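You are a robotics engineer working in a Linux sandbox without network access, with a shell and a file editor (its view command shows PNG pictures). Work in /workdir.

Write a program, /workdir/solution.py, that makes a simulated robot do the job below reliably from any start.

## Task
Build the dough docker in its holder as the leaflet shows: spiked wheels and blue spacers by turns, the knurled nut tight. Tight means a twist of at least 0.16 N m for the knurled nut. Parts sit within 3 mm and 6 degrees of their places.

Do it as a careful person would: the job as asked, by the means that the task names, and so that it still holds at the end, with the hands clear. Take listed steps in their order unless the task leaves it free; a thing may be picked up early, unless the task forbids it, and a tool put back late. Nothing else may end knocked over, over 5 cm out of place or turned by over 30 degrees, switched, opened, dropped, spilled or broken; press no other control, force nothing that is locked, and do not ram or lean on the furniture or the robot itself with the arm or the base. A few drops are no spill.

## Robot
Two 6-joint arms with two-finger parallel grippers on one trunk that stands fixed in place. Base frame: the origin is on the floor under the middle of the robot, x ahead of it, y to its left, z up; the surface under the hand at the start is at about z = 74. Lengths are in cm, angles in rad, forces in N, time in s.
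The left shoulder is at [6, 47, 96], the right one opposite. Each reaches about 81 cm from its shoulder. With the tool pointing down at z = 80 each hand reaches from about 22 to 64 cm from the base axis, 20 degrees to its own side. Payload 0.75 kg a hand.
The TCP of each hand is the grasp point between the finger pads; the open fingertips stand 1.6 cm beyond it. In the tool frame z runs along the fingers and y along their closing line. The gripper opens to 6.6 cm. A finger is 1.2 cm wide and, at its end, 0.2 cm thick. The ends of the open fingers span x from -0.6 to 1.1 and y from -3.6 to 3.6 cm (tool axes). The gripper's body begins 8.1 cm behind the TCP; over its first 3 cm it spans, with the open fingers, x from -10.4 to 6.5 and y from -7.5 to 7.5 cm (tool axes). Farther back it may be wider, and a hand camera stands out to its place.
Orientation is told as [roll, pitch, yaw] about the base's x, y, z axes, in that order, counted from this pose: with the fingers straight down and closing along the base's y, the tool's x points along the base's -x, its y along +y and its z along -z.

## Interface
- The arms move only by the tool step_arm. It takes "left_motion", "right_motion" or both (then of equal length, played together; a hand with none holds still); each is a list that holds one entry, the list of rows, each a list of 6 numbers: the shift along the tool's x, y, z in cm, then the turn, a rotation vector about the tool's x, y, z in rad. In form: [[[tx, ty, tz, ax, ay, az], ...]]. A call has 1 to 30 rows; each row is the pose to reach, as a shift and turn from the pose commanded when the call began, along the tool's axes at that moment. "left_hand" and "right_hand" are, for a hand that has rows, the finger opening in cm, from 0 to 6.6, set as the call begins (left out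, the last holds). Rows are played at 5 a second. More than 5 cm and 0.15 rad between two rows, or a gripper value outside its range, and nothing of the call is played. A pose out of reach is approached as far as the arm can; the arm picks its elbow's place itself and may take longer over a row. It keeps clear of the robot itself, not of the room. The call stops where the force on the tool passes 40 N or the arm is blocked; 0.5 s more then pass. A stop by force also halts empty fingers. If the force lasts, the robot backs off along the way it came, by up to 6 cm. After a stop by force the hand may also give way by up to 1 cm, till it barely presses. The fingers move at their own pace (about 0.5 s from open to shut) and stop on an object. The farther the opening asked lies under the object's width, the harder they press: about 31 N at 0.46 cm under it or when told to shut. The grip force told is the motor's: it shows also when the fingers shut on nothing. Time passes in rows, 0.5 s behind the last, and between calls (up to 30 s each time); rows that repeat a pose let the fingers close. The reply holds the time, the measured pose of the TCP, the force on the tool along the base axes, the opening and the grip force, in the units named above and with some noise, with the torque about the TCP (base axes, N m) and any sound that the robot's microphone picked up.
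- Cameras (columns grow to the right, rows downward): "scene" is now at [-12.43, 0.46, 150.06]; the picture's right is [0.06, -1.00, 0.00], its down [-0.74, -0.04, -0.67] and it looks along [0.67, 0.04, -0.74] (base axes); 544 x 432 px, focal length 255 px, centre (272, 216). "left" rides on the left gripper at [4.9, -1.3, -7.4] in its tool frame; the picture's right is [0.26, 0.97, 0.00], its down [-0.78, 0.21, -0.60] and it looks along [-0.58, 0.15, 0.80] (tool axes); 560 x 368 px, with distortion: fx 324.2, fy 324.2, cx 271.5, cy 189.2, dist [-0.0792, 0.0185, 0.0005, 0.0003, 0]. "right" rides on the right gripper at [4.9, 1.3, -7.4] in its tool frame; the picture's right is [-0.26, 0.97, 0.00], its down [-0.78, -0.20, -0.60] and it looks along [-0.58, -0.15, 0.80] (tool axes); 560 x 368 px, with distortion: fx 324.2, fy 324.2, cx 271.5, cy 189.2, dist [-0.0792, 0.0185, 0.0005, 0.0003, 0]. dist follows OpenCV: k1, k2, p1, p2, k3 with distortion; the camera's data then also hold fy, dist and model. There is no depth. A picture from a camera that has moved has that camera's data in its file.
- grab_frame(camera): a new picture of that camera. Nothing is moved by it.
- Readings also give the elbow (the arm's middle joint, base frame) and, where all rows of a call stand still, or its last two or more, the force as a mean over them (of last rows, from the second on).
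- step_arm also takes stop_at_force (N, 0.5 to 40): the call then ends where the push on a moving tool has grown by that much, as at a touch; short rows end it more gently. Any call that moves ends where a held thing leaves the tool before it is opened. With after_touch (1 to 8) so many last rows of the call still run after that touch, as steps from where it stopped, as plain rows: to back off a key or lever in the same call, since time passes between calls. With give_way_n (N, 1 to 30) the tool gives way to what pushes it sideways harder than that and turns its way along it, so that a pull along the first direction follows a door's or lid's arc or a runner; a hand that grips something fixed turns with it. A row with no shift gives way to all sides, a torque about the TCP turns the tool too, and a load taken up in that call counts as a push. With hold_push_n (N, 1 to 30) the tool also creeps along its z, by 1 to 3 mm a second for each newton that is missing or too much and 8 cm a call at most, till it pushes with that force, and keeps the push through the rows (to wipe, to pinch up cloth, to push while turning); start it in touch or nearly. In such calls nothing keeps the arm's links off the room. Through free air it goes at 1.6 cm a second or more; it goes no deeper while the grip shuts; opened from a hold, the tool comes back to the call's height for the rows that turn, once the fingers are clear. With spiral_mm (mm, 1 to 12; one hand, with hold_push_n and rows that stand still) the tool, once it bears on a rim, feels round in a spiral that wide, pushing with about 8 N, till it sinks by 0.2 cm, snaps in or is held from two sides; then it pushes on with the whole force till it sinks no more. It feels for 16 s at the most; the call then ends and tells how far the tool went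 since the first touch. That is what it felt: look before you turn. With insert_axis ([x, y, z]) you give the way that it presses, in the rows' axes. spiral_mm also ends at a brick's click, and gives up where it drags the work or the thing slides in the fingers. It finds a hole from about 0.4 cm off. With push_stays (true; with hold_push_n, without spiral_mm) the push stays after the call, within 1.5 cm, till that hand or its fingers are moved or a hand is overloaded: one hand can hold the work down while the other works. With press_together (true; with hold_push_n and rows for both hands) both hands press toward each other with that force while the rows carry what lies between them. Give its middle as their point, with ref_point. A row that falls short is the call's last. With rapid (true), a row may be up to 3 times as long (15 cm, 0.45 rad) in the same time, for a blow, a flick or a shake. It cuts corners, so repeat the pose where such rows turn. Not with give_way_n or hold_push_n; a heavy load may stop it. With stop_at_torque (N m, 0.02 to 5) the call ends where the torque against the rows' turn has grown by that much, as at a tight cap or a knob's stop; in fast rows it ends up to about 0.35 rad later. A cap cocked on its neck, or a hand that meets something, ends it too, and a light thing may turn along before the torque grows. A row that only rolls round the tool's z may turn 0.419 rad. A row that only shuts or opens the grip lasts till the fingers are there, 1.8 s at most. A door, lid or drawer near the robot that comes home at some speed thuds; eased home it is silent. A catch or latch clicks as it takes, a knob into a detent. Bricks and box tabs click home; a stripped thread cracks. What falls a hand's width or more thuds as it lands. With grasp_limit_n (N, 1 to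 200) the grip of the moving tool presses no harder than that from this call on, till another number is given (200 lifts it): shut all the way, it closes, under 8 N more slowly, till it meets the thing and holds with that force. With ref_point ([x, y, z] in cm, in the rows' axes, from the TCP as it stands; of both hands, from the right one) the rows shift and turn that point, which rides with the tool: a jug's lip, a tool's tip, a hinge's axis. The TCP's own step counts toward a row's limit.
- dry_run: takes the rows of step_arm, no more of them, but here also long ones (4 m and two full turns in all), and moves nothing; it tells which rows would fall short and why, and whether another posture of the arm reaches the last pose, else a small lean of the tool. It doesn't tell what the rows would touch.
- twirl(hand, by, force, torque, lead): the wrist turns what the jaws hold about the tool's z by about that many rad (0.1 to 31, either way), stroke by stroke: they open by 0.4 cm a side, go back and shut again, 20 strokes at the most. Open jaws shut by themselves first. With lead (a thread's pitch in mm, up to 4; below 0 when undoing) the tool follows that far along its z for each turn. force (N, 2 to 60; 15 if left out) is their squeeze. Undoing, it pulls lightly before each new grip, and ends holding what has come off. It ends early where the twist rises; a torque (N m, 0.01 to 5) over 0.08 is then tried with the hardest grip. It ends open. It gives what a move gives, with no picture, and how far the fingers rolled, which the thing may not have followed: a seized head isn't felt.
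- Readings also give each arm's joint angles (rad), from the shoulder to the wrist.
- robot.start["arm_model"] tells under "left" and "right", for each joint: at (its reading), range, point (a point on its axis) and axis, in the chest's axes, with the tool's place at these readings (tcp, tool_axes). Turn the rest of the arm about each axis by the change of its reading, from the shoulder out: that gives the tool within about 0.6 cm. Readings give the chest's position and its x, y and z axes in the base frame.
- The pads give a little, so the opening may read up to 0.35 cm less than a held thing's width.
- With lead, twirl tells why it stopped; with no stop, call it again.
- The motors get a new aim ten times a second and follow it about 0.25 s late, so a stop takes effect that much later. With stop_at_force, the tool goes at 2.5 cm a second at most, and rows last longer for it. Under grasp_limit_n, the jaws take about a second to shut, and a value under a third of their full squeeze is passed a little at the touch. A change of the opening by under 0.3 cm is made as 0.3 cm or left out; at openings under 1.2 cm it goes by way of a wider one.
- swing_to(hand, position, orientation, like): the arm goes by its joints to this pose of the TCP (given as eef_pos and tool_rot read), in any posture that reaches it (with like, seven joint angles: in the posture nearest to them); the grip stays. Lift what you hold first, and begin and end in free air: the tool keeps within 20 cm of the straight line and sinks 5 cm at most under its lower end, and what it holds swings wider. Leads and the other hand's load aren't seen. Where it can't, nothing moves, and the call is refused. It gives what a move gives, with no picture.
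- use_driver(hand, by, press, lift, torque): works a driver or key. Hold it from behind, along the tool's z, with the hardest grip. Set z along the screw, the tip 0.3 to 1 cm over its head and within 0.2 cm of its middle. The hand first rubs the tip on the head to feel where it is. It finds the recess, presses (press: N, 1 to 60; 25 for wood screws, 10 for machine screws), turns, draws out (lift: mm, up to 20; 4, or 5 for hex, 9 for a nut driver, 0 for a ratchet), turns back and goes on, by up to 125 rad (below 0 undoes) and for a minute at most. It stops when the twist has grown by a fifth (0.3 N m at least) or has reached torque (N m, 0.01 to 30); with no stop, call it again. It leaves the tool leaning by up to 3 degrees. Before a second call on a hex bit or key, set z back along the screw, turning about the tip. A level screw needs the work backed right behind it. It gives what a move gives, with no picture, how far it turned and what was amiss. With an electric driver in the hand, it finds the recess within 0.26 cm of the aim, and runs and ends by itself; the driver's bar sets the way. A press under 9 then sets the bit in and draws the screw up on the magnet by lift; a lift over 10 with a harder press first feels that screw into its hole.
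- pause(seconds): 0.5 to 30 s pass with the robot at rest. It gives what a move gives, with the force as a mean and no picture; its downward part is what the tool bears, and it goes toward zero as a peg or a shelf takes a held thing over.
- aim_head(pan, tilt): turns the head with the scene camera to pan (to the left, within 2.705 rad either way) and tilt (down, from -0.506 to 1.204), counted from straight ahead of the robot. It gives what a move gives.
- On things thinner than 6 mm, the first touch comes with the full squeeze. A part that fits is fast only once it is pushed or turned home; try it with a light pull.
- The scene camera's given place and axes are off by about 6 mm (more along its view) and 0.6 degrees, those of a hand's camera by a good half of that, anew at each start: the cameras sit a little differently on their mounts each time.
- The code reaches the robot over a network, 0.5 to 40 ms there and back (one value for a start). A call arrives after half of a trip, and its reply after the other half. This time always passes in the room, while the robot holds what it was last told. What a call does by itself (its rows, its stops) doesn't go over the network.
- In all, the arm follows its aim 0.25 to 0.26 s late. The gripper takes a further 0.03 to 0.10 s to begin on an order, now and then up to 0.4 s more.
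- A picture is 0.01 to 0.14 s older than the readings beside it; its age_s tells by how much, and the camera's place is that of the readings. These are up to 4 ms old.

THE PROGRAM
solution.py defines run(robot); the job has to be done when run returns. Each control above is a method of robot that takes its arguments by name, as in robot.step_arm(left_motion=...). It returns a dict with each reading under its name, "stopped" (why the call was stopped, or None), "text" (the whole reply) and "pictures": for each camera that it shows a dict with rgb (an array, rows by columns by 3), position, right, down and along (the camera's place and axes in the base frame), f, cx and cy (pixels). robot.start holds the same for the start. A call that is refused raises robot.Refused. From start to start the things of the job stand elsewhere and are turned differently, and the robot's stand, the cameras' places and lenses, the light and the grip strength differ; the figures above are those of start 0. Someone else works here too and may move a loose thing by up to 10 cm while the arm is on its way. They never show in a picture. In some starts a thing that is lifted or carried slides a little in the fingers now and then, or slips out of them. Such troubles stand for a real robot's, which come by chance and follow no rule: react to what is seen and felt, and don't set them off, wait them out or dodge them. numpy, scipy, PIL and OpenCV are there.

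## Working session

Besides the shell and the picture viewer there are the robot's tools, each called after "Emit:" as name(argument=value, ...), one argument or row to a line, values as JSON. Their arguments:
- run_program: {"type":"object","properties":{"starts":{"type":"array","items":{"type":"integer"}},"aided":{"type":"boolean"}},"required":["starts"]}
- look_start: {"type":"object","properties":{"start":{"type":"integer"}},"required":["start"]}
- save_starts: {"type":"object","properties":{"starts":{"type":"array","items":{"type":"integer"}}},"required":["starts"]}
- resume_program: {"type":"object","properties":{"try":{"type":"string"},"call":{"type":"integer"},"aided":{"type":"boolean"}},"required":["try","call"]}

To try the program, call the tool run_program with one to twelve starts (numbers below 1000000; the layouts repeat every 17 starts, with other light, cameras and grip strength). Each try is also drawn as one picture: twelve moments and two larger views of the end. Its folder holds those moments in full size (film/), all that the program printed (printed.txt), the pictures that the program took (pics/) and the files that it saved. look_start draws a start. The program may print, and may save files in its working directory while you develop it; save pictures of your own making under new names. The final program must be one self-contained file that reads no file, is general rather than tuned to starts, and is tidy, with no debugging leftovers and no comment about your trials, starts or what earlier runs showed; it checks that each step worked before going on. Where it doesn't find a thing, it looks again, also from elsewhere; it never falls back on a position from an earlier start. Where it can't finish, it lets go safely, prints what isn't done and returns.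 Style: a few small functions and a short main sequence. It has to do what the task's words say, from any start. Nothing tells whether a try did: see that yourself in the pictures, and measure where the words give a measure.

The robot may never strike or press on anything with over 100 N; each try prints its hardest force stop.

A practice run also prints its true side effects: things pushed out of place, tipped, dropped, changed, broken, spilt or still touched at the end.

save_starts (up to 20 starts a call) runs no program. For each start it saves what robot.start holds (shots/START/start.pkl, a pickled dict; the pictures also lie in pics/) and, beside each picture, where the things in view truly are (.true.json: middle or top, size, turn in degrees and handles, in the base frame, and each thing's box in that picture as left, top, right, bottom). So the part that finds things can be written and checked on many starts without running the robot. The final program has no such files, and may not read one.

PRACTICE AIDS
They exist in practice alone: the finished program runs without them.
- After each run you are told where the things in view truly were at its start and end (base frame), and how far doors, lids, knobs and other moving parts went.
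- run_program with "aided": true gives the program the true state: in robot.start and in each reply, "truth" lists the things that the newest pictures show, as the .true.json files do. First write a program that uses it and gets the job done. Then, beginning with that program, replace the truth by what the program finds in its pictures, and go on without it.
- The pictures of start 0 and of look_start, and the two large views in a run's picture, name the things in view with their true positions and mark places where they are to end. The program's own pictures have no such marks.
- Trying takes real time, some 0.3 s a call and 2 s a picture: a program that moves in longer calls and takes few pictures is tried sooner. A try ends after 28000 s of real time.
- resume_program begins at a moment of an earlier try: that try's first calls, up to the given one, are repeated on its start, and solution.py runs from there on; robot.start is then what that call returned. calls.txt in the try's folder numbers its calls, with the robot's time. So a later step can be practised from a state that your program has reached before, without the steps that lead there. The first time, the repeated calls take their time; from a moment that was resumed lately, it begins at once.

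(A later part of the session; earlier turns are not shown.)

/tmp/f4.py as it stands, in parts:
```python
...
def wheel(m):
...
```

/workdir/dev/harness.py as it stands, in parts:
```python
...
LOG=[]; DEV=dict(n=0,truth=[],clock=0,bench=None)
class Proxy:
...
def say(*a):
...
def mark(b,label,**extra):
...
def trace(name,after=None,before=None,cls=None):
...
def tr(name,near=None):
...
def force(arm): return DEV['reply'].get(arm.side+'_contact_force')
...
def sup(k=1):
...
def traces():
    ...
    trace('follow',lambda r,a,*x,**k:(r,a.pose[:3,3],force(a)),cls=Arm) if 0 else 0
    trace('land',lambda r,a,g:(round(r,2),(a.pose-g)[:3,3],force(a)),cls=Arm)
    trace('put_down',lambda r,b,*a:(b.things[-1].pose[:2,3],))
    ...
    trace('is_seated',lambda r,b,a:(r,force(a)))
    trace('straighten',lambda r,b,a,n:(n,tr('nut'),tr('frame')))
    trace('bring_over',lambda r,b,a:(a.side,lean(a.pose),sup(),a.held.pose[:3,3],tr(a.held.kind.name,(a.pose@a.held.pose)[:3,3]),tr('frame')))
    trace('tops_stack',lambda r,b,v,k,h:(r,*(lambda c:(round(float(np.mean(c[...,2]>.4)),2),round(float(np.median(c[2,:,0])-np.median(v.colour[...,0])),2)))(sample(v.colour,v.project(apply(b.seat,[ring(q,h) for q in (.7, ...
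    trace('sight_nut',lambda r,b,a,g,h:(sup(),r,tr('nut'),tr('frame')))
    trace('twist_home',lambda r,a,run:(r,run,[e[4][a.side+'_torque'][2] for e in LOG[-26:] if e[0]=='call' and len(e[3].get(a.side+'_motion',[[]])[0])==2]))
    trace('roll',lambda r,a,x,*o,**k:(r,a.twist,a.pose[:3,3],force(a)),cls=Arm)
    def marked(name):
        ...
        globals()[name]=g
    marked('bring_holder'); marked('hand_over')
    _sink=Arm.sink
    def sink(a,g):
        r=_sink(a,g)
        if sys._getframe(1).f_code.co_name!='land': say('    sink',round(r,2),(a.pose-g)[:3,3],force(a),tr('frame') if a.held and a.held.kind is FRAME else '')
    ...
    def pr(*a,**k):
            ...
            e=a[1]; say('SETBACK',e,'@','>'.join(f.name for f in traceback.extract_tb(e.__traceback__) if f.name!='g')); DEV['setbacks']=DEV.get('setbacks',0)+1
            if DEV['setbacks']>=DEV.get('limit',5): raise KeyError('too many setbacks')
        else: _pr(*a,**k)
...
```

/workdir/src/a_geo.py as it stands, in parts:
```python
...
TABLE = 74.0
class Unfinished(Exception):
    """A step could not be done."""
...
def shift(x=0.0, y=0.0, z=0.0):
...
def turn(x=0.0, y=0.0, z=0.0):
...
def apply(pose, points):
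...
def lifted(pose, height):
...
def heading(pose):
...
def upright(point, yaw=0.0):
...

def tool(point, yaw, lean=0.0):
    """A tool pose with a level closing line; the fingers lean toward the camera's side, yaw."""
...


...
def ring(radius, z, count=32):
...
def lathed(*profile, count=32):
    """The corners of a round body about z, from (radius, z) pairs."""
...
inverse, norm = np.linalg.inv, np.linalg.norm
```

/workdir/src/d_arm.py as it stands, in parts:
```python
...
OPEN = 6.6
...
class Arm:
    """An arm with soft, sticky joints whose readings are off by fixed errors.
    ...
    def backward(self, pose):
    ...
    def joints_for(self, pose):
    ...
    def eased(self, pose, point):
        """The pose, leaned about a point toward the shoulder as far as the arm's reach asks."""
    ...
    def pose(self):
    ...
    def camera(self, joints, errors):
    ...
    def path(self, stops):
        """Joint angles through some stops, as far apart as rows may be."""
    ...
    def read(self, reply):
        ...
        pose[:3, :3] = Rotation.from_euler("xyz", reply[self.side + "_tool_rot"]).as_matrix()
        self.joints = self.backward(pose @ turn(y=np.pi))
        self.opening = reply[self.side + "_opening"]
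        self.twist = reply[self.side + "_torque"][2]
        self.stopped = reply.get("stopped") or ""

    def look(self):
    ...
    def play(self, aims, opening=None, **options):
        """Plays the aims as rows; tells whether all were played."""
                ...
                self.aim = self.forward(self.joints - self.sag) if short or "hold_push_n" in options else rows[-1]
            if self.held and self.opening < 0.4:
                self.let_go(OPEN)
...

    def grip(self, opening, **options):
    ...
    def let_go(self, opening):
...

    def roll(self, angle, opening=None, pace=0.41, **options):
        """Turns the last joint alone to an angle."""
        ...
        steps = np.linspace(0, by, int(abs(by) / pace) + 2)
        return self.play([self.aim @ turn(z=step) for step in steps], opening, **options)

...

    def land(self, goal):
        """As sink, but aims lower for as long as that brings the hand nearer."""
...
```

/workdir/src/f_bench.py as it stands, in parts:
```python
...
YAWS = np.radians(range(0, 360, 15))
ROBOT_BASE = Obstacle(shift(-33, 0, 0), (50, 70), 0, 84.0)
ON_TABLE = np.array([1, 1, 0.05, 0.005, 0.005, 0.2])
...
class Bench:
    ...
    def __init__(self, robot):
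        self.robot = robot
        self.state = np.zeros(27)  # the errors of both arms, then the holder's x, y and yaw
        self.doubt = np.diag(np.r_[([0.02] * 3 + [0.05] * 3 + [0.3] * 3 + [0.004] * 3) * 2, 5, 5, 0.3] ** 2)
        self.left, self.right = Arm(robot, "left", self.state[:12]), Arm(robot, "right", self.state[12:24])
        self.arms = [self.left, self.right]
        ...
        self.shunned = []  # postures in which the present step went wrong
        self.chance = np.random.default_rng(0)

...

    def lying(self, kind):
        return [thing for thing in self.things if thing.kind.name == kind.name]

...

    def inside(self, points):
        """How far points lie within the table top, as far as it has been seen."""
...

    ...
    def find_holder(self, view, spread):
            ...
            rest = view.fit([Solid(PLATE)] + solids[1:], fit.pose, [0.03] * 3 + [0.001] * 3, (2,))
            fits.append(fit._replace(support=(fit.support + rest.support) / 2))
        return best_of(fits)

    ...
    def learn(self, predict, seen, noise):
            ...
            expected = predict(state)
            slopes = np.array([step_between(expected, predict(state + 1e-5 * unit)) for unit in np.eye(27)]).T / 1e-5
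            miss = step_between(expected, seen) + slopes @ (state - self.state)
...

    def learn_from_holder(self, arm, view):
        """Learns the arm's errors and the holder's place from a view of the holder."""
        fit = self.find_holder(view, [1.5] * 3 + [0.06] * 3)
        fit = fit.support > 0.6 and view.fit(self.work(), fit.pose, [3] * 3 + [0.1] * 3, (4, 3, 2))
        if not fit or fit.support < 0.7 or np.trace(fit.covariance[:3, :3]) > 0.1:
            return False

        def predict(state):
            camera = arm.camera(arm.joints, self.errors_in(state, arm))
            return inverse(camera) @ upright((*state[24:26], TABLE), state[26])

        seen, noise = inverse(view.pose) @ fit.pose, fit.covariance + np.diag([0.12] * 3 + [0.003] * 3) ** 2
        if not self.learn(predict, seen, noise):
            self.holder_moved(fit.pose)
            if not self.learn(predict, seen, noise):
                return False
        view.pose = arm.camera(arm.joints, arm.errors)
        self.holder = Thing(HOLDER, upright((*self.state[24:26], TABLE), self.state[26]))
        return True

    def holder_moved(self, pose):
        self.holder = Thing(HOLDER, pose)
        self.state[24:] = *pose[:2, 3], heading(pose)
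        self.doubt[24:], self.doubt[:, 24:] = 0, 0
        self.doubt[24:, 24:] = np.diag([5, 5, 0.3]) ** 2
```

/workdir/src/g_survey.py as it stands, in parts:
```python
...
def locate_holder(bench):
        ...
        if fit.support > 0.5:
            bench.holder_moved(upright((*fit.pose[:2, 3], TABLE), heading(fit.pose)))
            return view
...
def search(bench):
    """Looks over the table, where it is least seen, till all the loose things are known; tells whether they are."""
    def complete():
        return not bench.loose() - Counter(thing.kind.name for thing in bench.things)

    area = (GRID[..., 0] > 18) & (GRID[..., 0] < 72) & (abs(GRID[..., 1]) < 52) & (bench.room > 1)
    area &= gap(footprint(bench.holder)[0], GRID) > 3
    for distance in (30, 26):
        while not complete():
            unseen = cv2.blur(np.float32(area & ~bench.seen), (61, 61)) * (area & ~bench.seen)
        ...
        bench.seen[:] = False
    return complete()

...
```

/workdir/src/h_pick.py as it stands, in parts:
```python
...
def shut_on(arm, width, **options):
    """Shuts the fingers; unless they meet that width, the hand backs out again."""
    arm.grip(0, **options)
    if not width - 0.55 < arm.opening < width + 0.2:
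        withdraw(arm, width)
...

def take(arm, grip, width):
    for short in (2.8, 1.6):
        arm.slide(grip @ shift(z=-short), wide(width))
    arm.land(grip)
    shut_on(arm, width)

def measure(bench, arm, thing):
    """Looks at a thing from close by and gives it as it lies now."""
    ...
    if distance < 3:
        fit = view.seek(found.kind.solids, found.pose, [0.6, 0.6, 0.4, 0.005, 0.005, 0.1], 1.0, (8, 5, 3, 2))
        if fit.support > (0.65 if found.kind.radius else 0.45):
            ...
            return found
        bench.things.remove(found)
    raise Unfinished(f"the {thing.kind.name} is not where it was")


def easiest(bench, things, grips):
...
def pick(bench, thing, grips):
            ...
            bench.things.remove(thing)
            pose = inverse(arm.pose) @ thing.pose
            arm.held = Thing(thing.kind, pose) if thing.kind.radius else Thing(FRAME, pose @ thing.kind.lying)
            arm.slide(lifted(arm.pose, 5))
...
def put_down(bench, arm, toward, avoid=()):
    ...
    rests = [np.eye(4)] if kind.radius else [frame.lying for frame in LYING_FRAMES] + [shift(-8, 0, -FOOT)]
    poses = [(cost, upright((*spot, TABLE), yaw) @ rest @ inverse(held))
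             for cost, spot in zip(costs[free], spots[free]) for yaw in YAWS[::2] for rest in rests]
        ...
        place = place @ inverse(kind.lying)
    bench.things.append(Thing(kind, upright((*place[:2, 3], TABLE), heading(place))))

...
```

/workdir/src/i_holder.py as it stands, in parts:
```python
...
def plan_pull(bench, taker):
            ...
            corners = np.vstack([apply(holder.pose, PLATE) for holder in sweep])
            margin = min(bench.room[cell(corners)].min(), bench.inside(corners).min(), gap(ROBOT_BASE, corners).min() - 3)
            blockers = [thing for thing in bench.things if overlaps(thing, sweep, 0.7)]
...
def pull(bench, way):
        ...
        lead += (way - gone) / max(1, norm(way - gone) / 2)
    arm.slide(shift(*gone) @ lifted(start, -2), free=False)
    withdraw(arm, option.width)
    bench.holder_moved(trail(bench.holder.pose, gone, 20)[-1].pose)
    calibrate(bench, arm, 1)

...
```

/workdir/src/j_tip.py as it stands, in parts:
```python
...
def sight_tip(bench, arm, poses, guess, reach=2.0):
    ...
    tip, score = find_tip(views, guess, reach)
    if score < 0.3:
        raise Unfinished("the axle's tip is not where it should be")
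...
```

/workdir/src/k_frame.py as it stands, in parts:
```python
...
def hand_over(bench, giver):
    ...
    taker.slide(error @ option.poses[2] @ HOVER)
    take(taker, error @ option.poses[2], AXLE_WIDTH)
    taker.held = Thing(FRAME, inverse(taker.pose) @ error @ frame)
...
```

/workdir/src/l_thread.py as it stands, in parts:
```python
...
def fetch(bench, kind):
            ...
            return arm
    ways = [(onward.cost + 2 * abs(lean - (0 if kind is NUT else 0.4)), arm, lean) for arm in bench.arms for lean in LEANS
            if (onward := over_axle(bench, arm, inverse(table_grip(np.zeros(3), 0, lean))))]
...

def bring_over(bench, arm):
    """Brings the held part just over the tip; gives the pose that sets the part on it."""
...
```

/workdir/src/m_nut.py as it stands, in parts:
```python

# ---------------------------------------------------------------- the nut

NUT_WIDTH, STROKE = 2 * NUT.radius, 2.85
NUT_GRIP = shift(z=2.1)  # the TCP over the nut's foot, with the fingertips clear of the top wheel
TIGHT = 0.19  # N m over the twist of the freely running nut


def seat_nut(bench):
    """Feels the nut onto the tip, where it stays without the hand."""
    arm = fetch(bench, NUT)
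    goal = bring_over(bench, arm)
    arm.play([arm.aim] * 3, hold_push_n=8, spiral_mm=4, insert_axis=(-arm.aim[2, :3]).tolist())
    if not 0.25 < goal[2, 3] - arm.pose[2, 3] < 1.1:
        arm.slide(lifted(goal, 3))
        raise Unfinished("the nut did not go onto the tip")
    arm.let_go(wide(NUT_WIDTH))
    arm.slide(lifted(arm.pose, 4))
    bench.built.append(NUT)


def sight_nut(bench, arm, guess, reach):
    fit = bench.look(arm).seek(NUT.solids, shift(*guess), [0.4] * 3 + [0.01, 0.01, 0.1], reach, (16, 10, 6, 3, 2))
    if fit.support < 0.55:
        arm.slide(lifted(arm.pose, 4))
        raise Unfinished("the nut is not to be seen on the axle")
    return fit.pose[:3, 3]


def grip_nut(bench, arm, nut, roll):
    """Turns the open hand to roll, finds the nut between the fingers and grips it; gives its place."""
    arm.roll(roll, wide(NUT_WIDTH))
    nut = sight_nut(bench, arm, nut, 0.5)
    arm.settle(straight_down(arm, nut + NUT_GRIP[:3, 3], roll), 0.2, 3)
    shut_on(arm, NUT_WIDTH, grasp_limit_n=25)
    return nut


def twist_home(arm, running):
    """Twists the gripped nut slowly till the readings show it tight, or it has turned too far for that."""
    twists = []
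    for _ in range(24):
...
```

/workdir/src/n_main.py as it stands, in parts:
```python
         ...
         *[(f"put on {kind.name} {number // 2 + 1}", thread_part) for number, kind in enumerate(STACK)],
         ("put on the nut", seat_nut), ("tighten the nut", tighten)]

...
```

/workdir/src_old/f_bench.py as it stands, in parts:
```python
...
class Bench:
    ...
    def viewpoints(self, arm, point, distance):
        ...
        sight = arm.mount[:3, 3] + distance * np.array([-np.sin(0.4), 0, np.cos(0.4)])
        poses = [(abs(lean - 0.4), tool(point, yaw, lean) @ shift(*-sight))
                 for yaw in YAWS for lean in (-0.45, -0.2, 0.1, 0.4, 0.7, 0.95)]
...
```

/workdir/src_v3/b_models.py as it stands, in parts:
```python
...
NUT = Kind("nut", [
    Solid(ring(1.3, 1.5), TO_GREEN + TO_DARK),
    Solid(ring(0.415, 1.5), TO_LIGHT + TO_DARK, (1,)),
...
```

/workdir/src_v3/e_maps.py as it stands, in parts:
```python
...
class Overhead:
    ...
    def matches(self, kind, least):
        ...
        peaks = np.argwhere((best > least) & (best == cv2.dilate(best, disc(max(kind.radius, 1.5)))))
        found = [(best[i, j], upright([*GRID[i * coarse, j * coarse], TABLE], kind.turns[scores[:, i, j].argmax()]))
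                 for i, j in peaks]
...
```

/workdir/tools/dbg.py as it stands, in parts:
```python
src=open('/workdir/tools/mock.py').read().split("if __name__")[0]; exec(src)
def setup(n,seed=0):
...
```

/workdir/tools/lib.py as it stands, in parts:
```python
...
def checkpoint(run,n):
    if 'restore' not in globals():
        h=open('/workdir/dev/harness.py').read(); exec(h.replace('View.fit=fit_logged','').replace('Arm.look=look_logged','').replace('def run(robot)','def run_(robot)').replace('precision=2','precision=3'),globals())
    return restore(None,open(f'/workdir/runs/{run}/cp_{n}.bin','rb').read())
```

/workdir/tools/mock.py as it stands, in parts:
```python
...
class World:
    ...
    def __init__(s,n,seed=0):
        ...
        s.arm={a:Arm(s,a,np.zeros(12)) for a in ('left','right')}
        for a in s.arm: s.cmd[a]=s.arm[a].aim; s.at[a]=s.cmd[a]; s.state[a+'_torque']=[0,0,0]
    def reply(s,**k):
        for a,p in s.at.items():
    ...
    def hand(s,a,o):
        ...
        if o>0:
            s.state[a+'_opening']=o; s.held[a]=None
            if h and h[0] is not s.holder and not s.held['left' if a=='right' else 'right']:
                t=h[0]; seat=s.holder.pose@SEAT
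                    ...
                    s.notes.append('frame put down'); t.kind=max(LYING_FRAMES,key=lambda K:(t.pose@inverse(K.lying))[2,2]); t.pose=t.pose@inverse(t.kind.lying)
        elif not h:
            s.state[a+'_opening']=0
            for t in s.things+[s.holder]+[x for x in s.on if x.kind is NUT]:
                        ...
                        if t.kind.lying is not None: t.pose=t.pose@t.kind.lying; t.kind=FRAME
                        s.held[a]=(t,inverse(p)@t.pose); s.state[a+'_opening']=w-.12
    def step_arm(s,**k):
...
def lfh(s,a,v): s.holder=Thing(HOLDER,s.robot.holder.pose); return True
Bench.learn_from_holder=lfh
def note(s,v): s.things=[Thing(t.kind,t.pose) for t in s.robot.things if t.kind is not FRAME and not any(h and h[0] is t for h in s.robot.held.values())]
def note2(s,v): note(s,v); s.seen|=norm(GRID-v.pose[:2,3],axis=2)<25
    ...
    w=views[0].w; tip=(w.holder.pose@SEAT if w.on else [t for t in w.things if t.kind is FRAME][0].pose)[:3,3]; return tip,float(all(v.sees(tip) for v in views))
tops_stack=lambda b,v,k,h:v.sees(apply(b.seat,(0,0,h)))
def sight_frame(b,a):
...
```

```bash
cd /workdir && cp -r src src_v4 && python3 - <<'EOF'
import re
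def sub(f,a,b,n=1):
    s=open(f).read(); assert s.count(a)>=1,(f,a); open(f,'w').write(s.replace(a,b) if n==0 else s.replace(a,b,n))
f='src/b_models.py'
sub(f,'Solid(ring(1.3, 1.5), TO_GREEN + TO_DARK),','Solid(ring(1.325, 1.5), TO_GREEN + TO_DARK),')
f='src/d_arm.py'
sub(f,'''        self.joints = self.backward(pose @ turn(y=np.pi))
        self.opening = reply[self.side + "_opening"]
        self.twist = reply[self.side + "_torque"][2]
''','''        self.joints = self.backward(pose @ turn(y=np.pi))
        self.opening, self.squeeze = reply[self.side + "_opening"], reply[self.side + "_gripper_force"]
        self.push, self.twist = reply[self.side + "_contact_force"][2], pose[:3, 2] @ reply[self.side + "_torque"]
''')
sub(f,'if self.held and self.opening < 0.4:','if self.held and self.squeeze < 5:')
s=open(f).read(); i=s.index('    def land(self')
open(f,'w').write(s[:i]+'''    def land(self, goal, feel=1.2):
        """Comes down till the hand bears on something, at most by feel under a pose, and eases off there."""
        free = self.push
        for depth in np.arange(-0.3, feel + 0.1, 0.3):
            if self.sink(lifted(goal, -depth)) > 0.4 or self.push > free + 4:
                break
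        self.sink(lifted(goal, self.pose[2, 3] - goal[2, 3] + 0.05))
''')
f='src/f_bench.py'
sub(f,'(50, 70), 0, 84.0)','(50, 70), 1.3, 84.0)')
sub(f,'''        self.state = np.zeros(27)  # the errors of both arms, then the holder's x, y and yaw
        self.doubt = np.diag(np.r_[([0.02] * 3 + [0.05] * 3 + [0.3] * 3 + [0.004] * 3) * 2, 5, 5, 0.3] ** 2)
''','''        self.state = np.zeros(30)  # the errors of both arms, the holder's x, y and yaw, and the head's errors in these
        self.doubt = np.diag(np.r_[([0.02] * 3 + [0.05] * 3 + [0.3] * 3 + [0.004] * 3) * 2, [1.2, 1.2, 0.015] * 2] ** 2)
''')
sub(f,'''        self.chance =''','''        self.asides = [0.0, 0.0]  # how far beside its place the axle's top has been seen
        self.chance =''')
sub(f,'''    def lying(self, kind):''','''    def missing(self):
        return self.loose() - Counter(thing.kind.name for thing in self.things)

    def lying(self, kind):''')
sub(f,'''    def inside(self, points):''','''    def way_upright(self, top):
        """The shift across the holder from the axle's top to where that is mostly seen, with the frame upright."""
        across = self.seat[:3, 1]
        self.asides.append(across @ (top - self.seat[:3, 3]))
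        return across * (np.median(self.asides[-13:]) - self.asides[-1])

    def inside(self, points):''')
sub(f,'''            fits.append(fit._replace(support=(fit.support + rest.support) / 2))
        return best_of(fits)''','''            fits.append((fit.support + rest.support, fit))
        return max(fits, key=lambda entry: entry[0])[1] if fits else best_of([])''')
sub(f,'np.eye(27)','np.eye(30)')
s=open(f).read(); i=s.index('    def learn_from_holder(self')
open(f,'w').write(s[:i]+'''    def learn_from_holder(self, arm, view):
        """Learns the arm's errors and the holder's place from a view of the holder."""
        def predict(state):
            return inverse(arm.camera(arm.joints, self.errors_in(state, arm))) @ on_table(*state[24:27])

        fit = self.find_holder(view, [1.5] * 3 + [0.06] * 3)
        fit = fit.support > 0.6 and view.fit(self.work(), fit.pose, [3] * 3 + [0.1] * 3, (4, 3, 2))
        if not fit or fit.support < 0.68 or np.trace(fit.covariance[:3, :3]) > 0.1:
            return False
        noise = fit.covariance + np.diag([0.12, 0.12, 0.25, 0.015, 0.015, 0.005]) ** 2
        if not self.learn(predict, inverse(view.pose) @ fit.pose, noise):
            return False
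        view.pose = arm.camera(arm.joints, arm.errors)
        self.holder = Thing(HOLDER, on_table(*self.state[24:27]))
        return True

    def learn_from_head(self, view, seen):
        """Takes the holder's place anew from where the head sees it, less the head's errors."""
        self.state[24:27] = np.r_[seen[:2, 3], heading(seen)] - self.state[27:]
        self.doubt[24:27] = -self.doubt[27:]
        self.doubt[:, 24:27] = -self.doubt[:, 27:]
        self.doubt[24:27, 24:27] += np.diag([0.2, 0.2, 0.01]) ** 2
        self.holder = Thing(HOLDER, on_table(*self.state[24:27]))
        view.pose = self.holder.pose @ inverse(on_table(*seen[:2, 3], heading(seen))) @ view.pose
''')
sub('src/a_geo.py','''def tool(point''','''def on_table(x, y, yaw=0.0):
    return upright((x, y, TABLE), yaw)


def tool(point''')
f='src/g_survey.py'
sub(f,"bench.holder_moved(upright((*fit.pose[:2, 3], TABLE), heading(fit.pose)))","bench.learn_from_head(view, fit.pose)")
sub(f,'''    def complete():
        return not bench.loose() - Counter(thing.kind.name for thing in bench.things)

''','')
sub(f,'while not complete():','while bench.missing():')
sub(f,'return complete()','return not bench.missing()')
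f='src/h_pick.py'
sub(f,'''    """Shuts the fingers; unless they meet that width, the hand backs out again."""
    arm.grip(0, **options)
    if not width - 0.55 < arm.opening < width + 0.2:''','''    """Squeezes a thing of some width; unless the fingers meet it, the hand backs out again."""
    arm.grip(width - 0.75, **options)
    if arm.squeeze < 15 or arm.opening > width + 0.2:''')
sub(f,'''def take(arm, grip, width):''','''def take(arm, grip, width, feel=1.2):''')
sub(f,'arm.land(grip)','arm.land(grip, feel)')
sub(f,'[0.6, 0.6, 0.4, 0.005, 0.005, 0.1]','[0.6, 0.6, 0.2, 0.005, 0.005, 0.1]')
sub(f,'''            pose = inverse(arm.pose) @ thing.pose
''','''            pose = inverse(arm.pose) @ lifted(thing.pose, arm.pose[2, 3] - option.poses[1][2, 3])
''')
sub(f,'upright((*spot, TABLE), yaw) @ rest','on_table(*spot, yaw) @ rest')
sub(f,'upright((*place[:2, 3], TABLE), heading(place))','on_table(*place[:2, 3], heading(place))')
sub(f,'''        bench.things.remove(found)
    raise''','''        bench.things.remove(found)
        if found.kind in (SPACER, NUT):
            topple(bench, arm, view, found)
    raise''')
sub(f,'''def measure(bench''','''def topple(bench, arm, view, thing):
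    """If a round part stands on its rim, knocks it flat: the shut fingers come down beside it and open."""
    radius, half = thing.kind.radius, thing.kind.thickness / 2
    body = Solid(lathed((radius, -half), (radius, half)), thing.kind.solids[0].edge)
    solids = placed(shift(z=radius - 0.05) @ turn(x=np.pi / 2), [body])
    fit = best_of(view.seek(solids, on_table(*thing.pose[:2, 3], yaw), ON_TABLE * (1, 1, 3, 1, 1, 1), 1.0) for yaw in YAWS[:12:2])
    poses = [(abs(lean), table_grip(apply(fit.pose, (0, side * (half + 1.3), 1.2 * radius)), heading(fit.pose) + flip, lean))
             for lean in FAR_LEANS for side in (-1, 1) for flip in (0, np.pi)]
    option = fit.support > 0.7 and bench.choose([Option(cost, arm, [lifted(pose, 4), pose], OPEN) for cost, pose in poses])
    if option:
        bench.travel(arm, option.poses[0], 0)
        arm.sink(option.poses[1])
        withdraw(arm, OPEN)


def measure(bench''')
sub('src/e_maps.py','upright([*GRID[i * coarse, j * coarse], TABLE], kind','on_table(*GRID[i * coarse, j * coarse], kind')
f='src/i_holder.py'
sub(f,'gap(ROBOT_BASE, corners).min() - 3)','gap(ROBOT_BASE, corners).min() - 1.7)')
sub(f,'''    arm.slide(shift(*gone) @ lifted(start, -2), free=False)
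    withdraw(arm, option.width)
    bench.holder_moved(trail(bench.holder.pose, gone, 20)[-1].pose)
''','''    if arm.squeeze > 5:
        arm.slide(shift(*gone) @ lifted(start, -2), free=False)
    withdraw(arm, option.width)
    bench.holder = trail(bench.holder.pose, gone, 20)[-1]
    locate_holder(bench)
''')
sub('src/j_tip.py','if score < 0.3:','if score < 0.25:')
sub('src/k_frame.py','take(taker, error @ option.poses[2], AXLE_WIDTH)','take(taker, error @ option.poses[2], AXLE_WIDTH, 0)')
f='src/l_thread.py'
sub(f,'abs(lean - (0 if kind is NUT else 0.4))','abs(lean - 0.4)')
s=open(f).read(); i=s.index('def bring_over(')
open(f,'w').write(s[:i]+'''def aim_at_tip(bench, arm):
    """Sights the tip and the held part; gives the pose that sets the part on the tip."""
    option = over_axle(bench, arm, arm.held.pose)
    if option is None:
        raise Unfinished(f"no way to hold the {arm.held.kind.name} over the axle")
    tip, view = sight_tip(bench, arm, option.poses, bench.seat[:3, 3])
    fit = view.seek(arm.held.kind.solids, arm.pose @ arm.held.pose, [0.3] * 3 + [0.03, 0.03, 0.1], 0.4, (16, 10, 6, 3, 2))
    if fit.support < 0.55:
        raise Unfinished(f"the {arm.held.kind.name} is not to be seen in the hand")
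    arm.held.pose = inverse(arm.pose) @ fit.pose
    return shift(*tip - (option.poses[2] @ arm.held.pose)[:3, 3]) @ option.poses[2]


def slip_on(bench, arm):
    """Lowers the held part over the tip, trying a little aside if it does not sink; gives the pose at the tip."""
    for aside in np.r_[np.zeros((2, 3)), ring(0.13, 0, 3), -ring(0.13, 0, 3)]:
        goal = shift(*aside) @ aim_at_tip(bench, arm)
        for height in (1.7, 1.0):
            arm.slide(lifted(goal, height), pitch=2.5)
        arm.settle(lifted(goal, 0.4))
        if arm.sink(lifted(goal, -0.7)) < 0.5 and arm.sink(lifted(goal, -1.2)) < 0.95:
            return goal
        arm.slide(lifted(goal, 3))
    raise Unfinished(f"the {arm.held.kind.name} did not go over the tip")


def guide_down(bench, arm, depth):
    """Guides the held part some way down the axle, righting the frame if that leans, and lets it drop."""
    goal, kind = slip_on(bench, arm), arm.held.kind
    back = bench.way_upright((goal @ arm.held.pose)[:3, 3])
    way = back * (norm(back) > 0.4) - (0, 0, depth)
    for share in (0.55, 1):
        if arm.sink(shift(*share * way) @ goal) > 0.6:
            arm.slide(lifted(goal, 3))
            raise Unfinished(f"the {kind.name} did not slide down the axle")
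    arm.let_go(wide(2 * kind.radius))
    arm.slide(lifted(goal, 4))


def tops_stack(bench, kind, height):
    """Whether the top of the stack is seen to be blue for a spacer, and a light face for a wheel."""
    for slant in (0.3, 0.6, 0):
        if view := bench.look_at(apply(bench.seat, (0, 0, height)), 15 - height, slant):
            pixels = view.project(apply(bench.seat, [ring(radius, height) for radius in (0.7, 1.0, 1.3)]))
            light, _, blue = cv2.split(sample(view.colour, pixels))
            is_light = np.median(light[2]) > np.median(view.colour[..., 0]) - 0.2
            if kind is (SPACER if np.mean(blue > 0.4) > 0.12 else is_light and WHEEL):
                return True
    return False


def thread_part(bench):
    """Puts the next part on the axle, unless one has fallen onto it, and sees that it lies on top."""
    kind = ORDER[len(bench.built)]
    top = COLLAR + sum(part.thickness for part in bench.built)
    if not (bench.missing()[kind.name] and tops_stack(bench, kind, top + kind.thickness)):
        guide_down(bench, fetch(bench, kind), min(5, -top - 0.5))
        if not tops_stack(bench, kind, top + kind.thickness) and search(bench):
            raise Unfinished(f"the {kind.name} is not on the axle")
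    bench.built.append(kind)
''')
open('src/m_nut.py','w').write('''

# ---------------------------------------------------------------- the nut

NUT_WIDTH, STROKE = 2 * NUT.radius, 2.85
NUT_FOOT = -1.05  # under the tip, halfway down the thread
NUT_GRIP = np.array([0, 0, 2.1])  # the TCP over the nut's foot, with the fingertips clear of the top wheel
TIGHT = 0.18  # N m over the twist of the freely running nut


def seat_nut(bench):
    """Sets the nut on the tip, where it stays without the hand."""
    arm = fetch(bench, NUT)
    slip_on(bench, arm)
    arm.sink(arm.pose)
    arm.let_go(wide(NUT_WIDTH))
    arm.slide(lifted(arm.pose, 4))


def across(bench, arm):
    """The angle of the last joint at which the fingers close across the holder."""
    return (arm.joints_for(tool(bench.seat[:3, 3], heading(bench.seat)))[5] + np.pi / 2) % np.pi - np.pi / 2


def sight_nut(bench, arm, guess, roll):
    """Opens the hand, turns it to roll and finds the nut between the fingers."""
    arm.grip(OPEN)
    arm.roll(roll)
    fit = bench.look(arm).seek(NUT.solids, shift(*guess), [0.4] * 3 + [0.04, 0.04, 0.1], 1.0, (16, 10, 6, 3, 2))
    if fit.support < 0.68 or abs(fit.pose[2, 3] - bench.seat[2, 3] - NUT_FOOT) > 1.1:
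        arm.slide(lifted(arm.pose, 4))
        raise Unfinished("the nut is not to be seen on the axle")
    return fit.pose[:3, 3]


def grip_nut(arm, place, roll, within, force):
    arm.settle(straight_down(arm, place + NUT_GRIP, roll), within)
    shut_on(arm, NUT_WIDTH, grasp_limit_n=force)


def straighten(bench, arm, nut, within):
    """Rights the frame, which a twist tilts, by shutting the fingers where the nut belongs; gives the nut's place."""
    for _ in range(5):
        nut = sight_nut(bench, arm, nut, across(bench, arm))
        back = bench.way_upright(nut)
        if norm(back) < within:
            return nut
        grip_nut(arm, nut + back, across(bench, arm), 0.08, 25)
    withdraw(arm, OPEN)
    raise Unfinished("the frame does not stay upright")


def twist_home(arm, running):
    """Twists the gripped nut slowly till the readings show it tight, or it has turned too far for that."""
    twists = [0, 0]
    for _ in range(24):
        arm.play([arm.aim @ turn(z=0.025)] * 2)
        twists.append(arm.twist - running)
        if np.mean(twists[-3:]) > TIGHT:
            return True
    return False


def screw_down(bench, arm, nut):
    """Turns the nut stroke by stroke till it is stopped, then twists it tight; tells whether it is."""
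    runs = []
    for stroke in range(14):
        nut = sight_nut(bench, arm, nut, -STROKE)
        bench.way_upright(nut)
        grip_nut(arm, nut, -STROKE, 0.2, 25)
        if arm.roll(STROKE, pace=0.2, stop_at_torque=0.12, **({"hold_push_n": 4} if stroke == 0 else {})):
            runs.append(arm.twist)
        else:
            grip_nut(arm, straighten(bench, arm, nut, 0.25), across(bench, arm), 0.15, 200)
            if twist_home(arm, np.median(runs or 0.06)):
                return True
    return False


def fit_nut(bench):
    """Puts the nut on, unless it is, and tightens it, leaving the frame upright."""
    if bench.lying(NUT) or any(arm.held for arm in bench.arms):
        seat_nut(bench)
    nut = apply(bench.seat, (0, 0, NUT_FOOT))
    option = bench.choose([Option(0, arm, [arm.eased(straight_down(arm, nut + (0, 0, 5.5), across(bench, arm)), nut)]
                                  + [straight_down(arm, nut + NUT_GRIP, roll) for roll in np.linspace(-2.5, 2.5, 9)], OPEN)
                           for arm in bench.arms], [bench.holder])
    if option is None:
        raise Unfinished("no arm can turn the nut")
    arm = option.arm
    bench.travel(arm, option.poses[0], OPEN)
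    nut = sight_nut(bench, arm, nut, across(bench, arm))
    arm.slide(straight_down(arm, nut + NUT_GRIP, across(bench, arm)))
    tight = screw_down(bench, arm, straighten(bench, arm, nut, 0.4))
    straighten(bench, arm, nut, 0.12)
    withdraw(arm, OPEN)
    if not tight:
        raise Unfinished("the nut did not get tight")
''')
sub('src/n_main.py','''         ("put on the nut", seat_nut), ("tighten the nut", tighten)]''','''         ("put on the nut and tighten it", fit_nut)]''')
EOF
python3 - <<'EOF'
exec(open('/workdir/tools/lib.py').read())
# grip force while holding; vertical force before and at landing
for r in sorted(glob.glob('/workdir/runs/038*')):
    r=os.path.basename(r); F=[]
    ask={'left':6.6,'right':6.6}
    for e in log(r):
        if e[0]=='call' and e[2]=='step_arm':
            for s in ask:
                ask[s]=e[3].get(s+'_hand',ask[s])
                if ask[s]==0 and e[4][s+'_opening']>.4: F.append(e[4][s+'_gripper_force'])
    print(r,len(F),np.sort(F)[:6],np.median(F))
EOF
```

```text
038_start0 219 [16.4 20.  21.2 21.4 21.5 21.7] 30.8
038_start10 171 [28.7 28.9 29.1 29.3 29.4 29.5] 30.0
038_start12 215 [20.4 20.5 20.5 20.8 20.9 21.1] 32.8
038_start13 125 [0. 0. 0. 0. 0. 0.] 32.9
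038_start14 168 [30.2 30.2 30.3 30.3 30.3 30.3] 31.0
038_start15 109 [30.1 31.1 31.9 32.2 32.2 32.3] 33.0
038_start3 167 [20.1 20.2 20.3 20.4 20.4 20.4] 21.0
038_start4 173 [25.7 26.3 26.3 26.4 26.5 26.5] 27.0
038_start5 148 [ 0.1 20.3 20.3 20.4 20.4 20.5] 21.0
038_start6 184 [14.2 21.5 21.7 21.8 21.9 22.1] 32.9
038_start8 159 [32.  32.1 32.2 32.2 32.3 32.3] 32.9
038_start9 55 [28.4 28.4 28.5 28.5 28.5 28.6] 29.0
```

```bash
cd /workdir && python3 - <<'EOF'
def sub(f,a,b,n=1):
    s=open(f).read(); assert s.count(a)>=1,(f,a); open(f,'w').write(s.replace(a,b) if n==0 else s.replace(a,b,n))
f='src/m_nut.py'
sub(f,'''    for _ in range(5):
        nut = sight_nut(bench, arm, nut, across(bench, arm))
        back = bench.way_upright(nut)
        if norm(back) < within:''','''    for slack in np.linspace(0, 0.1, 6):
        nut = sight_nut(bench, arm, nut, across(bench, arm))
        back = bench.way_upright(nut)
        if norm(back) < within + slack:''')
sub(f,'''then twists it tight; tells whether it is."""''','''then twists it tight; gives its place."""''')
sub(f,'''                return True
    return False


def fit_nut''','''                return nut
    withdraw(arm, OPEN)
    raise Unfinished("the nut did not get tight")


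def fit_nut''')
sub(f,'''    tight = screw_down(bench, arm, straighten(bench, arm, nut, 0.4))
    straighten(bench, arm, nut, 0.12)
    withdraw(arm, OPEN)
    if not tight:
        raise Unfinished("the nut did not get tight")
''','''    nut = screw_down(bench, arm, straighten(bench, arm, nut, 0.4))
    straighten(bench, arm, nut, 0.1)
    withdraw(arm, OPEN)
''')
f='tools/mock.py'
sub(f,"s.state[a+'_torque']=[0,0,0]\n","s.state[a+'_torque']=[0,0,0]; s.state[a+'_gripper_force']=0\n")
sub(f,"        if o>0:\n            s.state[a+'_opening']=o;","        s.state[a+'_gripper_force']=0\n        if not any(abs(o-w+.75)<.01 for w in (1,2,2.6,2.7,3.6,5.6)):\n            s.state[a+'_opening']=o;")
sub(f,"        elif not h:\n            s.state[a+'_opening']=0","        elif not h:\n            s.state[a+'_opening']=o")
sub(f,"s.state[a+'_opening']=w-.12","s.state[a+'_opening']=w-.12; s.state[a+'_gripper_force']=30")
sub(f,"tops_stack=lambda b,v,k,h:v.sees(apply(b.seat,(0,0,h)))","Arm.land=lambda s,g,feel=0:s.sink(g)\ndef tops_stack(b,k,h):\n    v=b.look_at(apply(b.seat,(0,0,h)),15-h,.3); return v.sees(apply(b.seat,(0,0,h)))")
sub(f,"Bench.learn_from_holder=lfh","Bench.learn_from_holder=lfh\nBench.learn_from_head=lambda s,v,p:lfh(s,0,0)")
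f='dev/harness.py'
sub(f,"trace('land',lambda r,a,g:(round(r,2),(a.pose-g)[:3,3],force(a)),cls=Arm)","trace('land',lambda r,a,g,*f:((a.pose-g)[:3,3],force(a),[(round(e[4][a.side+'_eef_pos'][2]-DEV['reply'][a.side+'_eef_pos'][2],2),e[4][a.side+'_contact_force'][2]) for e in LOG[-5:-1] if e[0]=='call' and e[2]=='step_arm']),cls=Arm)")
sub(f,"trace('straighten',lambda r,b,a,n:(n,tr('nut'),tr('frame')))","trace('way_upright',lambda r,b,t:(round(b.asides[-1],2),round(norm(r),2)),cls=Bench)\n    trace('topple',lambda r,b,a,v,t:(sup(),tr(t.kind.name,t.pose[:2,3])))\n    trace('settle',lambda r,a,g,*x:(r,(a.pose-g)[:3,3]),cls=Arm)")
sub(f,"trace('bring_over'","trace('aim_at_tip'")
s=open(f).read(); i=s.index("    trace('tops_stack'"); j=s.index("\n",i)
open(f,'w').write(s[:i]+"    trace('tops_stack',lambda r,b,k,h:(r,tr(k.name,apply(b.seat,(0,0,h-.6))),tr('frame')))"+s[j:])
sub(f,"    trace('roll',lambda r,a,x,*o,**k:(r,a.twist,a.pose[:3,3],force(a)),cls=Arm)","""    _roll=Arm.roll
    def roll(a,x,*o,**k):
        r=_roll(a,x,*o,**k)
        if k: say('  stroke',r,round(a.twist,2),round(a.joints[5],2),a.pose[:3,3],force(a),a.opening)
        return r
    Arm.roll=roll""")
sub(f,"marked('bring_holder'); marked('hand_over')","marked('bring_holder'); marked('hand_over')\n    _seat=seat_nut\n    def seat(b): _seat(b); mark(b,'seat_nut',step=len(STEPS)-1)\n    globals()['seat_nut']=seat")
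sub(f,"DEV.get('limit',5)","DEV.get('limit',12)")
sub('src/d_arm.py','''    def roll(self, angle, opening=None, pace=0.41, **options):''','''    def roll(self, angle, pace=0.41, **options):''')
sub('src/d_arm.py','for step in steps], opening, **options)','for step in steps], **options)')
EOF
(timeout 560 python3 tools/mock.py 2 13 8 5 0 1 3 4 6 > v/m1.txt 2>&1 & timeout 560 python3 tools/mock.py 7 9 10 11 12 14 15 16 > v/m2.txt 2>&1; wait); cat v/m1.txt v/m2.txt | cut -c1-330
```

```text
Setback: found no way to grip the next thing
Setback: found no way to grip the next thing
Setback: found no way to grip the next thing
Setback: found no way to grip the next thing
Setback: found no way to grip the next thing
Setback: found no way to grip the next thing
Setback: found no way to grip the next thing
Not done: put on the nut and tighten it
== 2/0 on 10 t 383 calls 220 pics 63 cpu 9 pulled 0 socket [38.   8.5]->[38.   8.5] yaw -90->-90 {}
Setback: found no way to grip the next thing
Setback: found no way to grip the next thing
Setback: found no way to grip the next thing
Setback: found no way to grip the next thing
Setback: found no way to grip the next thing
Setback: found no way to grip the next thing
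Setback: found no way to grip the next thing
Not done: put on the nut and tighten it
== 13/0 on 10 t 455 calls 255 pics 68 cpu 27 pulled 7 socket [38.4 -7.4]->[34.4 -1.4] yaw 91->78 {'moved wheel': 2}
The dough docker is built and its nut is tight.
== 8/0 on 11 t 566 calls 306 pics 70 cpu 25 pulled 8 socket [42.8 -2.8]->[36.8  3.2] yaw -93->-78 {'moved spacer': 2}
The dough docker is built and its nut is tight.
== 5/0 on 11 t 528 calls 291 pics 69 cpu 19 pulled 8 socket [46.7  1. ]->[44.7  9. ] yaw -94->-88 {'moved wheel': 1}
The dough docker is built and its nut is tight.
== 0/0 on 11 t 516 calls 292 pics 71 cpu 19 pulled 13 socket [61.7 11.6]->[49.7 15.6] yaw -112->-78 {}
The dough docker is built and its nut is tight.
== 1/0 on 11 t 564 calls 307 pics 72 cpu 23 pulled 16 socket [ 40.2 -12. ]->[36.2  3. ] yaw 100->94 {'moved wheel': 1}
The dough docker is built and its nut is tight.
== 3/0 on 11 t 568 calls 325 pics 74 cpu 35 pulled 14 socket [51.8 -2.6]->[40.8  6.4] yaw -76->-57 {'moved spacer': 2, 'moved wheel': 1}
The dough docker is built and its nut is tight.
== 4/0 on 11 t 555 calls 305 pics 72 cpu 28 pulled 13 socket [58.4  9.4]->[45.4 11.4] yaw -104->-67 {'moved spacer': 1}
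The dough docker is built and its nut is tight.
== 6/0 on 11 t 624 calls 341 pics 77 cpu 40 pulled 19 socket [60.8  1.5]->[42.1  6.8] yaw -100->-54 {'moved spacer': 3}
The dough docker is built and its nut is tight.
== 7/0 on 11 t 477 calls 267 pics 65 cpu 6 pulled 0 socket [44.8  6.6]->[44.8  6.6] yaw -94->-94 {}
The dough docker is built and its nut is tight.
== 9/0 on 11 t 510 calls 283 pics 68 cpu 13 pulled 4 socket [43.9  3.5]->[41.9  7.5] yaw -2->-13 {}
The dough docker is built and its nut is tight.
== 10/0 on 11 t 643 calls 346 pics 77 cpu 29 pulled 23 socket [ 45.2 -16.8]->[32.1  1.2] yaw 71->7 {'moved spacer': 1, 'moved wheel': 2}
The dough docker is built and its nut is tight.
== 11/0 on 11 t 576 calls 307 pics 74 cpu 21 pulled 21 socket [54.1 -8. ]->[44.5 10.7] yaw 112->105 {}
The dough docker is built and its nut is tight.
== 12/0 on 11 t 568 calls 325 pics 74 cpu 38 pulled 12 socket [51.4  1. ]->[40.4  6. ] yaw -90->-63 {'moved wheel': 1, 'moved spacer': 2}
The dough docker is built and its nut is tight.
== 14/0 on 11 t 624 calls 333 pics 76 cpu 26 pulled 19 socket [ 45.3 -16.7]->[33.7 -2.1] yaw 105->76 {'moved wheel': 2}
The dough docker is built and its nut is tight.
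== 15/0 on 11 t 620 calls 339 pics 75 cpu 36 pulled 17 socket [53.4 -4.6]->[40.4  6.4] yaw -150->-104 {'moved spacer': 2, 'moved wheel': 1, 'moved nut': 1}
The dough docker is built and its nut is tight.
== 16/0 on 11 t 579 calls 317 pics 73 cpu 34 pulled 11 socket [48.4 -2.9]->[40.4  5.1] yaw -77->-64 {'moved spacer': 1, 'moved wheel': 1}
```

```bash
cd /workdir && python3 - <<'EOF'
exec(open('/workdir/tools/lib.py').read())
for r in sorted(glob.glob('/workdir/runs/03[2-8]*')):
    r=os.path.basename(r); seen={}
    try: L=log(r)
    except Exception: continue
    for e in L:
        if e[0]=='call':
            for t in e[4].get('truth',[]):
                k=t['name'].split()[-1]
                if k in('nut','spacer','wheel') and t['centre'][2]<75 and t['centre'][0]<26: seen.setdefault((k,round(t['centre'][0]),round(t['centre'][1])),t['centre'][:2])
    print(r,[(k[0],v) for k,v in seen.items()])
EOF
grep -h "robot's body" runs/*/printed.txt | cut -c1-250 | head; ls shots/13/pics shots/2/pics
```

```text
032_start1 [('wheel', [22.4, 12.5]), ('wheel', [22.5, 23.7]), ('nut', [24.8, -20.4]), ('spacer', [18.9, -2.4])]
032_start10 [('wheel', [25.3, 13.8]), ('nut', [24.2, -30.7])]
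032_start11 []
032_start2 [('wheel', [22.1, 18.2]), ('wheel', [22.9, 39.4]), ('spacer', [24.6, -0.4]), ('spacer', [23.5, 4.6]), ('nut', [18.8, -4.6])]
033_start2 [('wheel', [22.1, 18.2]), ('wheel', [22.9, 39.4]), ('spacer', [23.5, 4.6]), ('spacer', [24.6, -0.4]), ('nut', [18.8, -4.6])]
034_start2 [('wheel', [22.1, 18.2]), ('wheel', [22.9, 39.4]), ('spacer', [24.6, -0.4]), ('spacer', [23.5, 4.6]), ('nut', [18.8, -4.6])]
035_start1 [('wheel', [22.4, 12.5]), ('wheel', [22.5, 23.7]), ('nut', [24.8, -20.4]), ('spacer', [18.9, -2.4])]
035_start11 []
035_start2 [('wheel', [22.1, 18.2]), ('wheel', [22.9, 39.4]), ('spacer', [24.6, -0.4]), ('spacer', [23.5, 4.6]), ('nut', [18.8, -4.6])]
035_start7 [('spacer', [25.6, 7.4]), ('spacer', [24.6, -1.4]), ('spacer', [24.5, -1.3])]
036_start2 [('wheel', [22.1, 18.2]), ('wheel', [22.9, 39.4]), ('spacer', [24.6, -0.4]), ('spacer', [23.5, 4.6]), ('nut', [18.8, -4.6])]
037_start4 []
038_start0 []
038_start10 [('wheel', [25.3, 13.8]), ('nut', [24.2, -30.7])]
038_start12 []
038_start13 [('spacer', [25.8, 12.4]), ('wheel', [23.9, 31.8]), ('spacer', [25.0, 2.9]), ('spacer', [20.5, 8.6]), ('nut', [19.9, -21.2]), ('spacer', [20.5, 8.5])]
038_start14 [('nut', [24.8, -16.9]), ('spacer', [23.1, 1.0])]
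038_start15 [('spacer', [21.6, -4.5]), ('nut', [21.6, -23.5]), ('spacer', [21.6, -4.7])]
038_start3 []
038_start4 []
038_start5 [('spacer', [21.2, 7.3])]
038_start6 []
038_start8 [('wheel', [23.7, 13.0]), ('spacer', [25.3, -10.6]), ('nut', [21.6, -30.7])]
038_start9 []
22 80 right hand would fall short: row 1 (row 1: the arm would meet the robot's body; short by 1.5 cm and 0.087 rad; no clear posture reaches the last pose from here; it does with the tool turned by [0.0, 0.262, 0.0] rad about the base axes)
18 78 right hand would fall short: row 1 (row 1: the arm would meet the robot's body; short by 7.0 cm and 0.82 rad; no clear posture reaches the last pose from here)
18 78 right hand would fall short: row 1 (row 1: the arm would meet the robot's body; short by 7.9 cm and 0.367 rad; no clear posture reaches the last pose from here)
18 78 right hand would fall short: row 1 (row 1: the arm would meet the robot's body; short by 7.8 cm and 0.75 rad; no clear posture reaches the last pose from here)
16 78 right hand would fall short: row 1 (row 1: the arm would meet the robot's body; short by 9.6 cm and 1.065 rad; no clear posture reaches the last pose from here)
16 78 right hand would fall short: row 1 (row 1: the arm would meet the robot's body; short by 9.9 cm and 0.436 rad; no clear posture reaches the last pose from here)
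16 78 right hand would fall short: row 1 (row 1: the arm would meet the robot's body; short by 9.3 cm and 0.855 rad; no clear posture reaches the last pose from here)
14 78 right hand would fall short: row 1 (row 1: the arm would meet the robot's body; short by 11.7 cm and 1.222 rad; no clear posture reaches the last pose from here)
14 78 right hand would fall short: row 1 (row 1: the arm would meet the robot's body; short by 11.5 cm and 0.489 rad; no clear posture reaches the last pose from here)
14 78 right hand would fall short: row 1 (row 1: the arm would meet the robot's body; short by 10.7 cm and 0.925 rad; no clear posture reaches the last pose from here)
shots/13/pics:
000_left.json
000_left.png
000_left.true.json
000_right.json
000_right.png
000_right.true.json
000_scene.json
000_scene.png
000_scene.true.json

shots/2/pics:
000_left.json
000_left.png
000_left.true.json
000_right.json
000_right.png
000_right.true.json
000_scene.json
000_scene.png
000_scene.true.json
```

Emit:
look_start(
  start=13,
)

```text
clock: 0.0
left_eef_pos: [32.0, 15.11, 105.55]
left_tool_rot: [0.018, 0.014, -0.005]
left_contact_force: [0.1, 0.1, 0.7]
left_torque: [0.04, -0.01, -0.03]
left_opening: 6.6
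left_gripper_force: 0.0
left_joint angles: [0.887, 0.194, 0.0, 1.337, 0.0, 1.634, 0.881]
left_elbow: [13.28, 38.0, 124.3]
right_eef_pos: [34.28, -8.04, 98.54]
right_tool_rot: [-0.018, 0.012, 0.005]
right_contact_force: [-0.3, 0.0, 0.4]
right_torque: [-0.03, 0.0, 0.0]
right_opening: 6.6
right_gripper_force: 0.1
right_joint angles: [0.942, 0.459, 0.0, 1.171, 0.002, 1.534, 0.935]
right_elbow: [16.89, -31.89, 120.29]
chest position: [-0.01, 0.01, 96.01]
chest axes: [[1.0, -0.0002, 0.0], [0.0002, 1.0, 0.0], [0.0, 0.0, 1.0]]
head pan, tilt: [0.052, 1.077]
pictures: runs/039_start13/pics/000_scene.png, runs/039_start13/pics/000_right.png, runs/039_start13/pics/000_left.png
```

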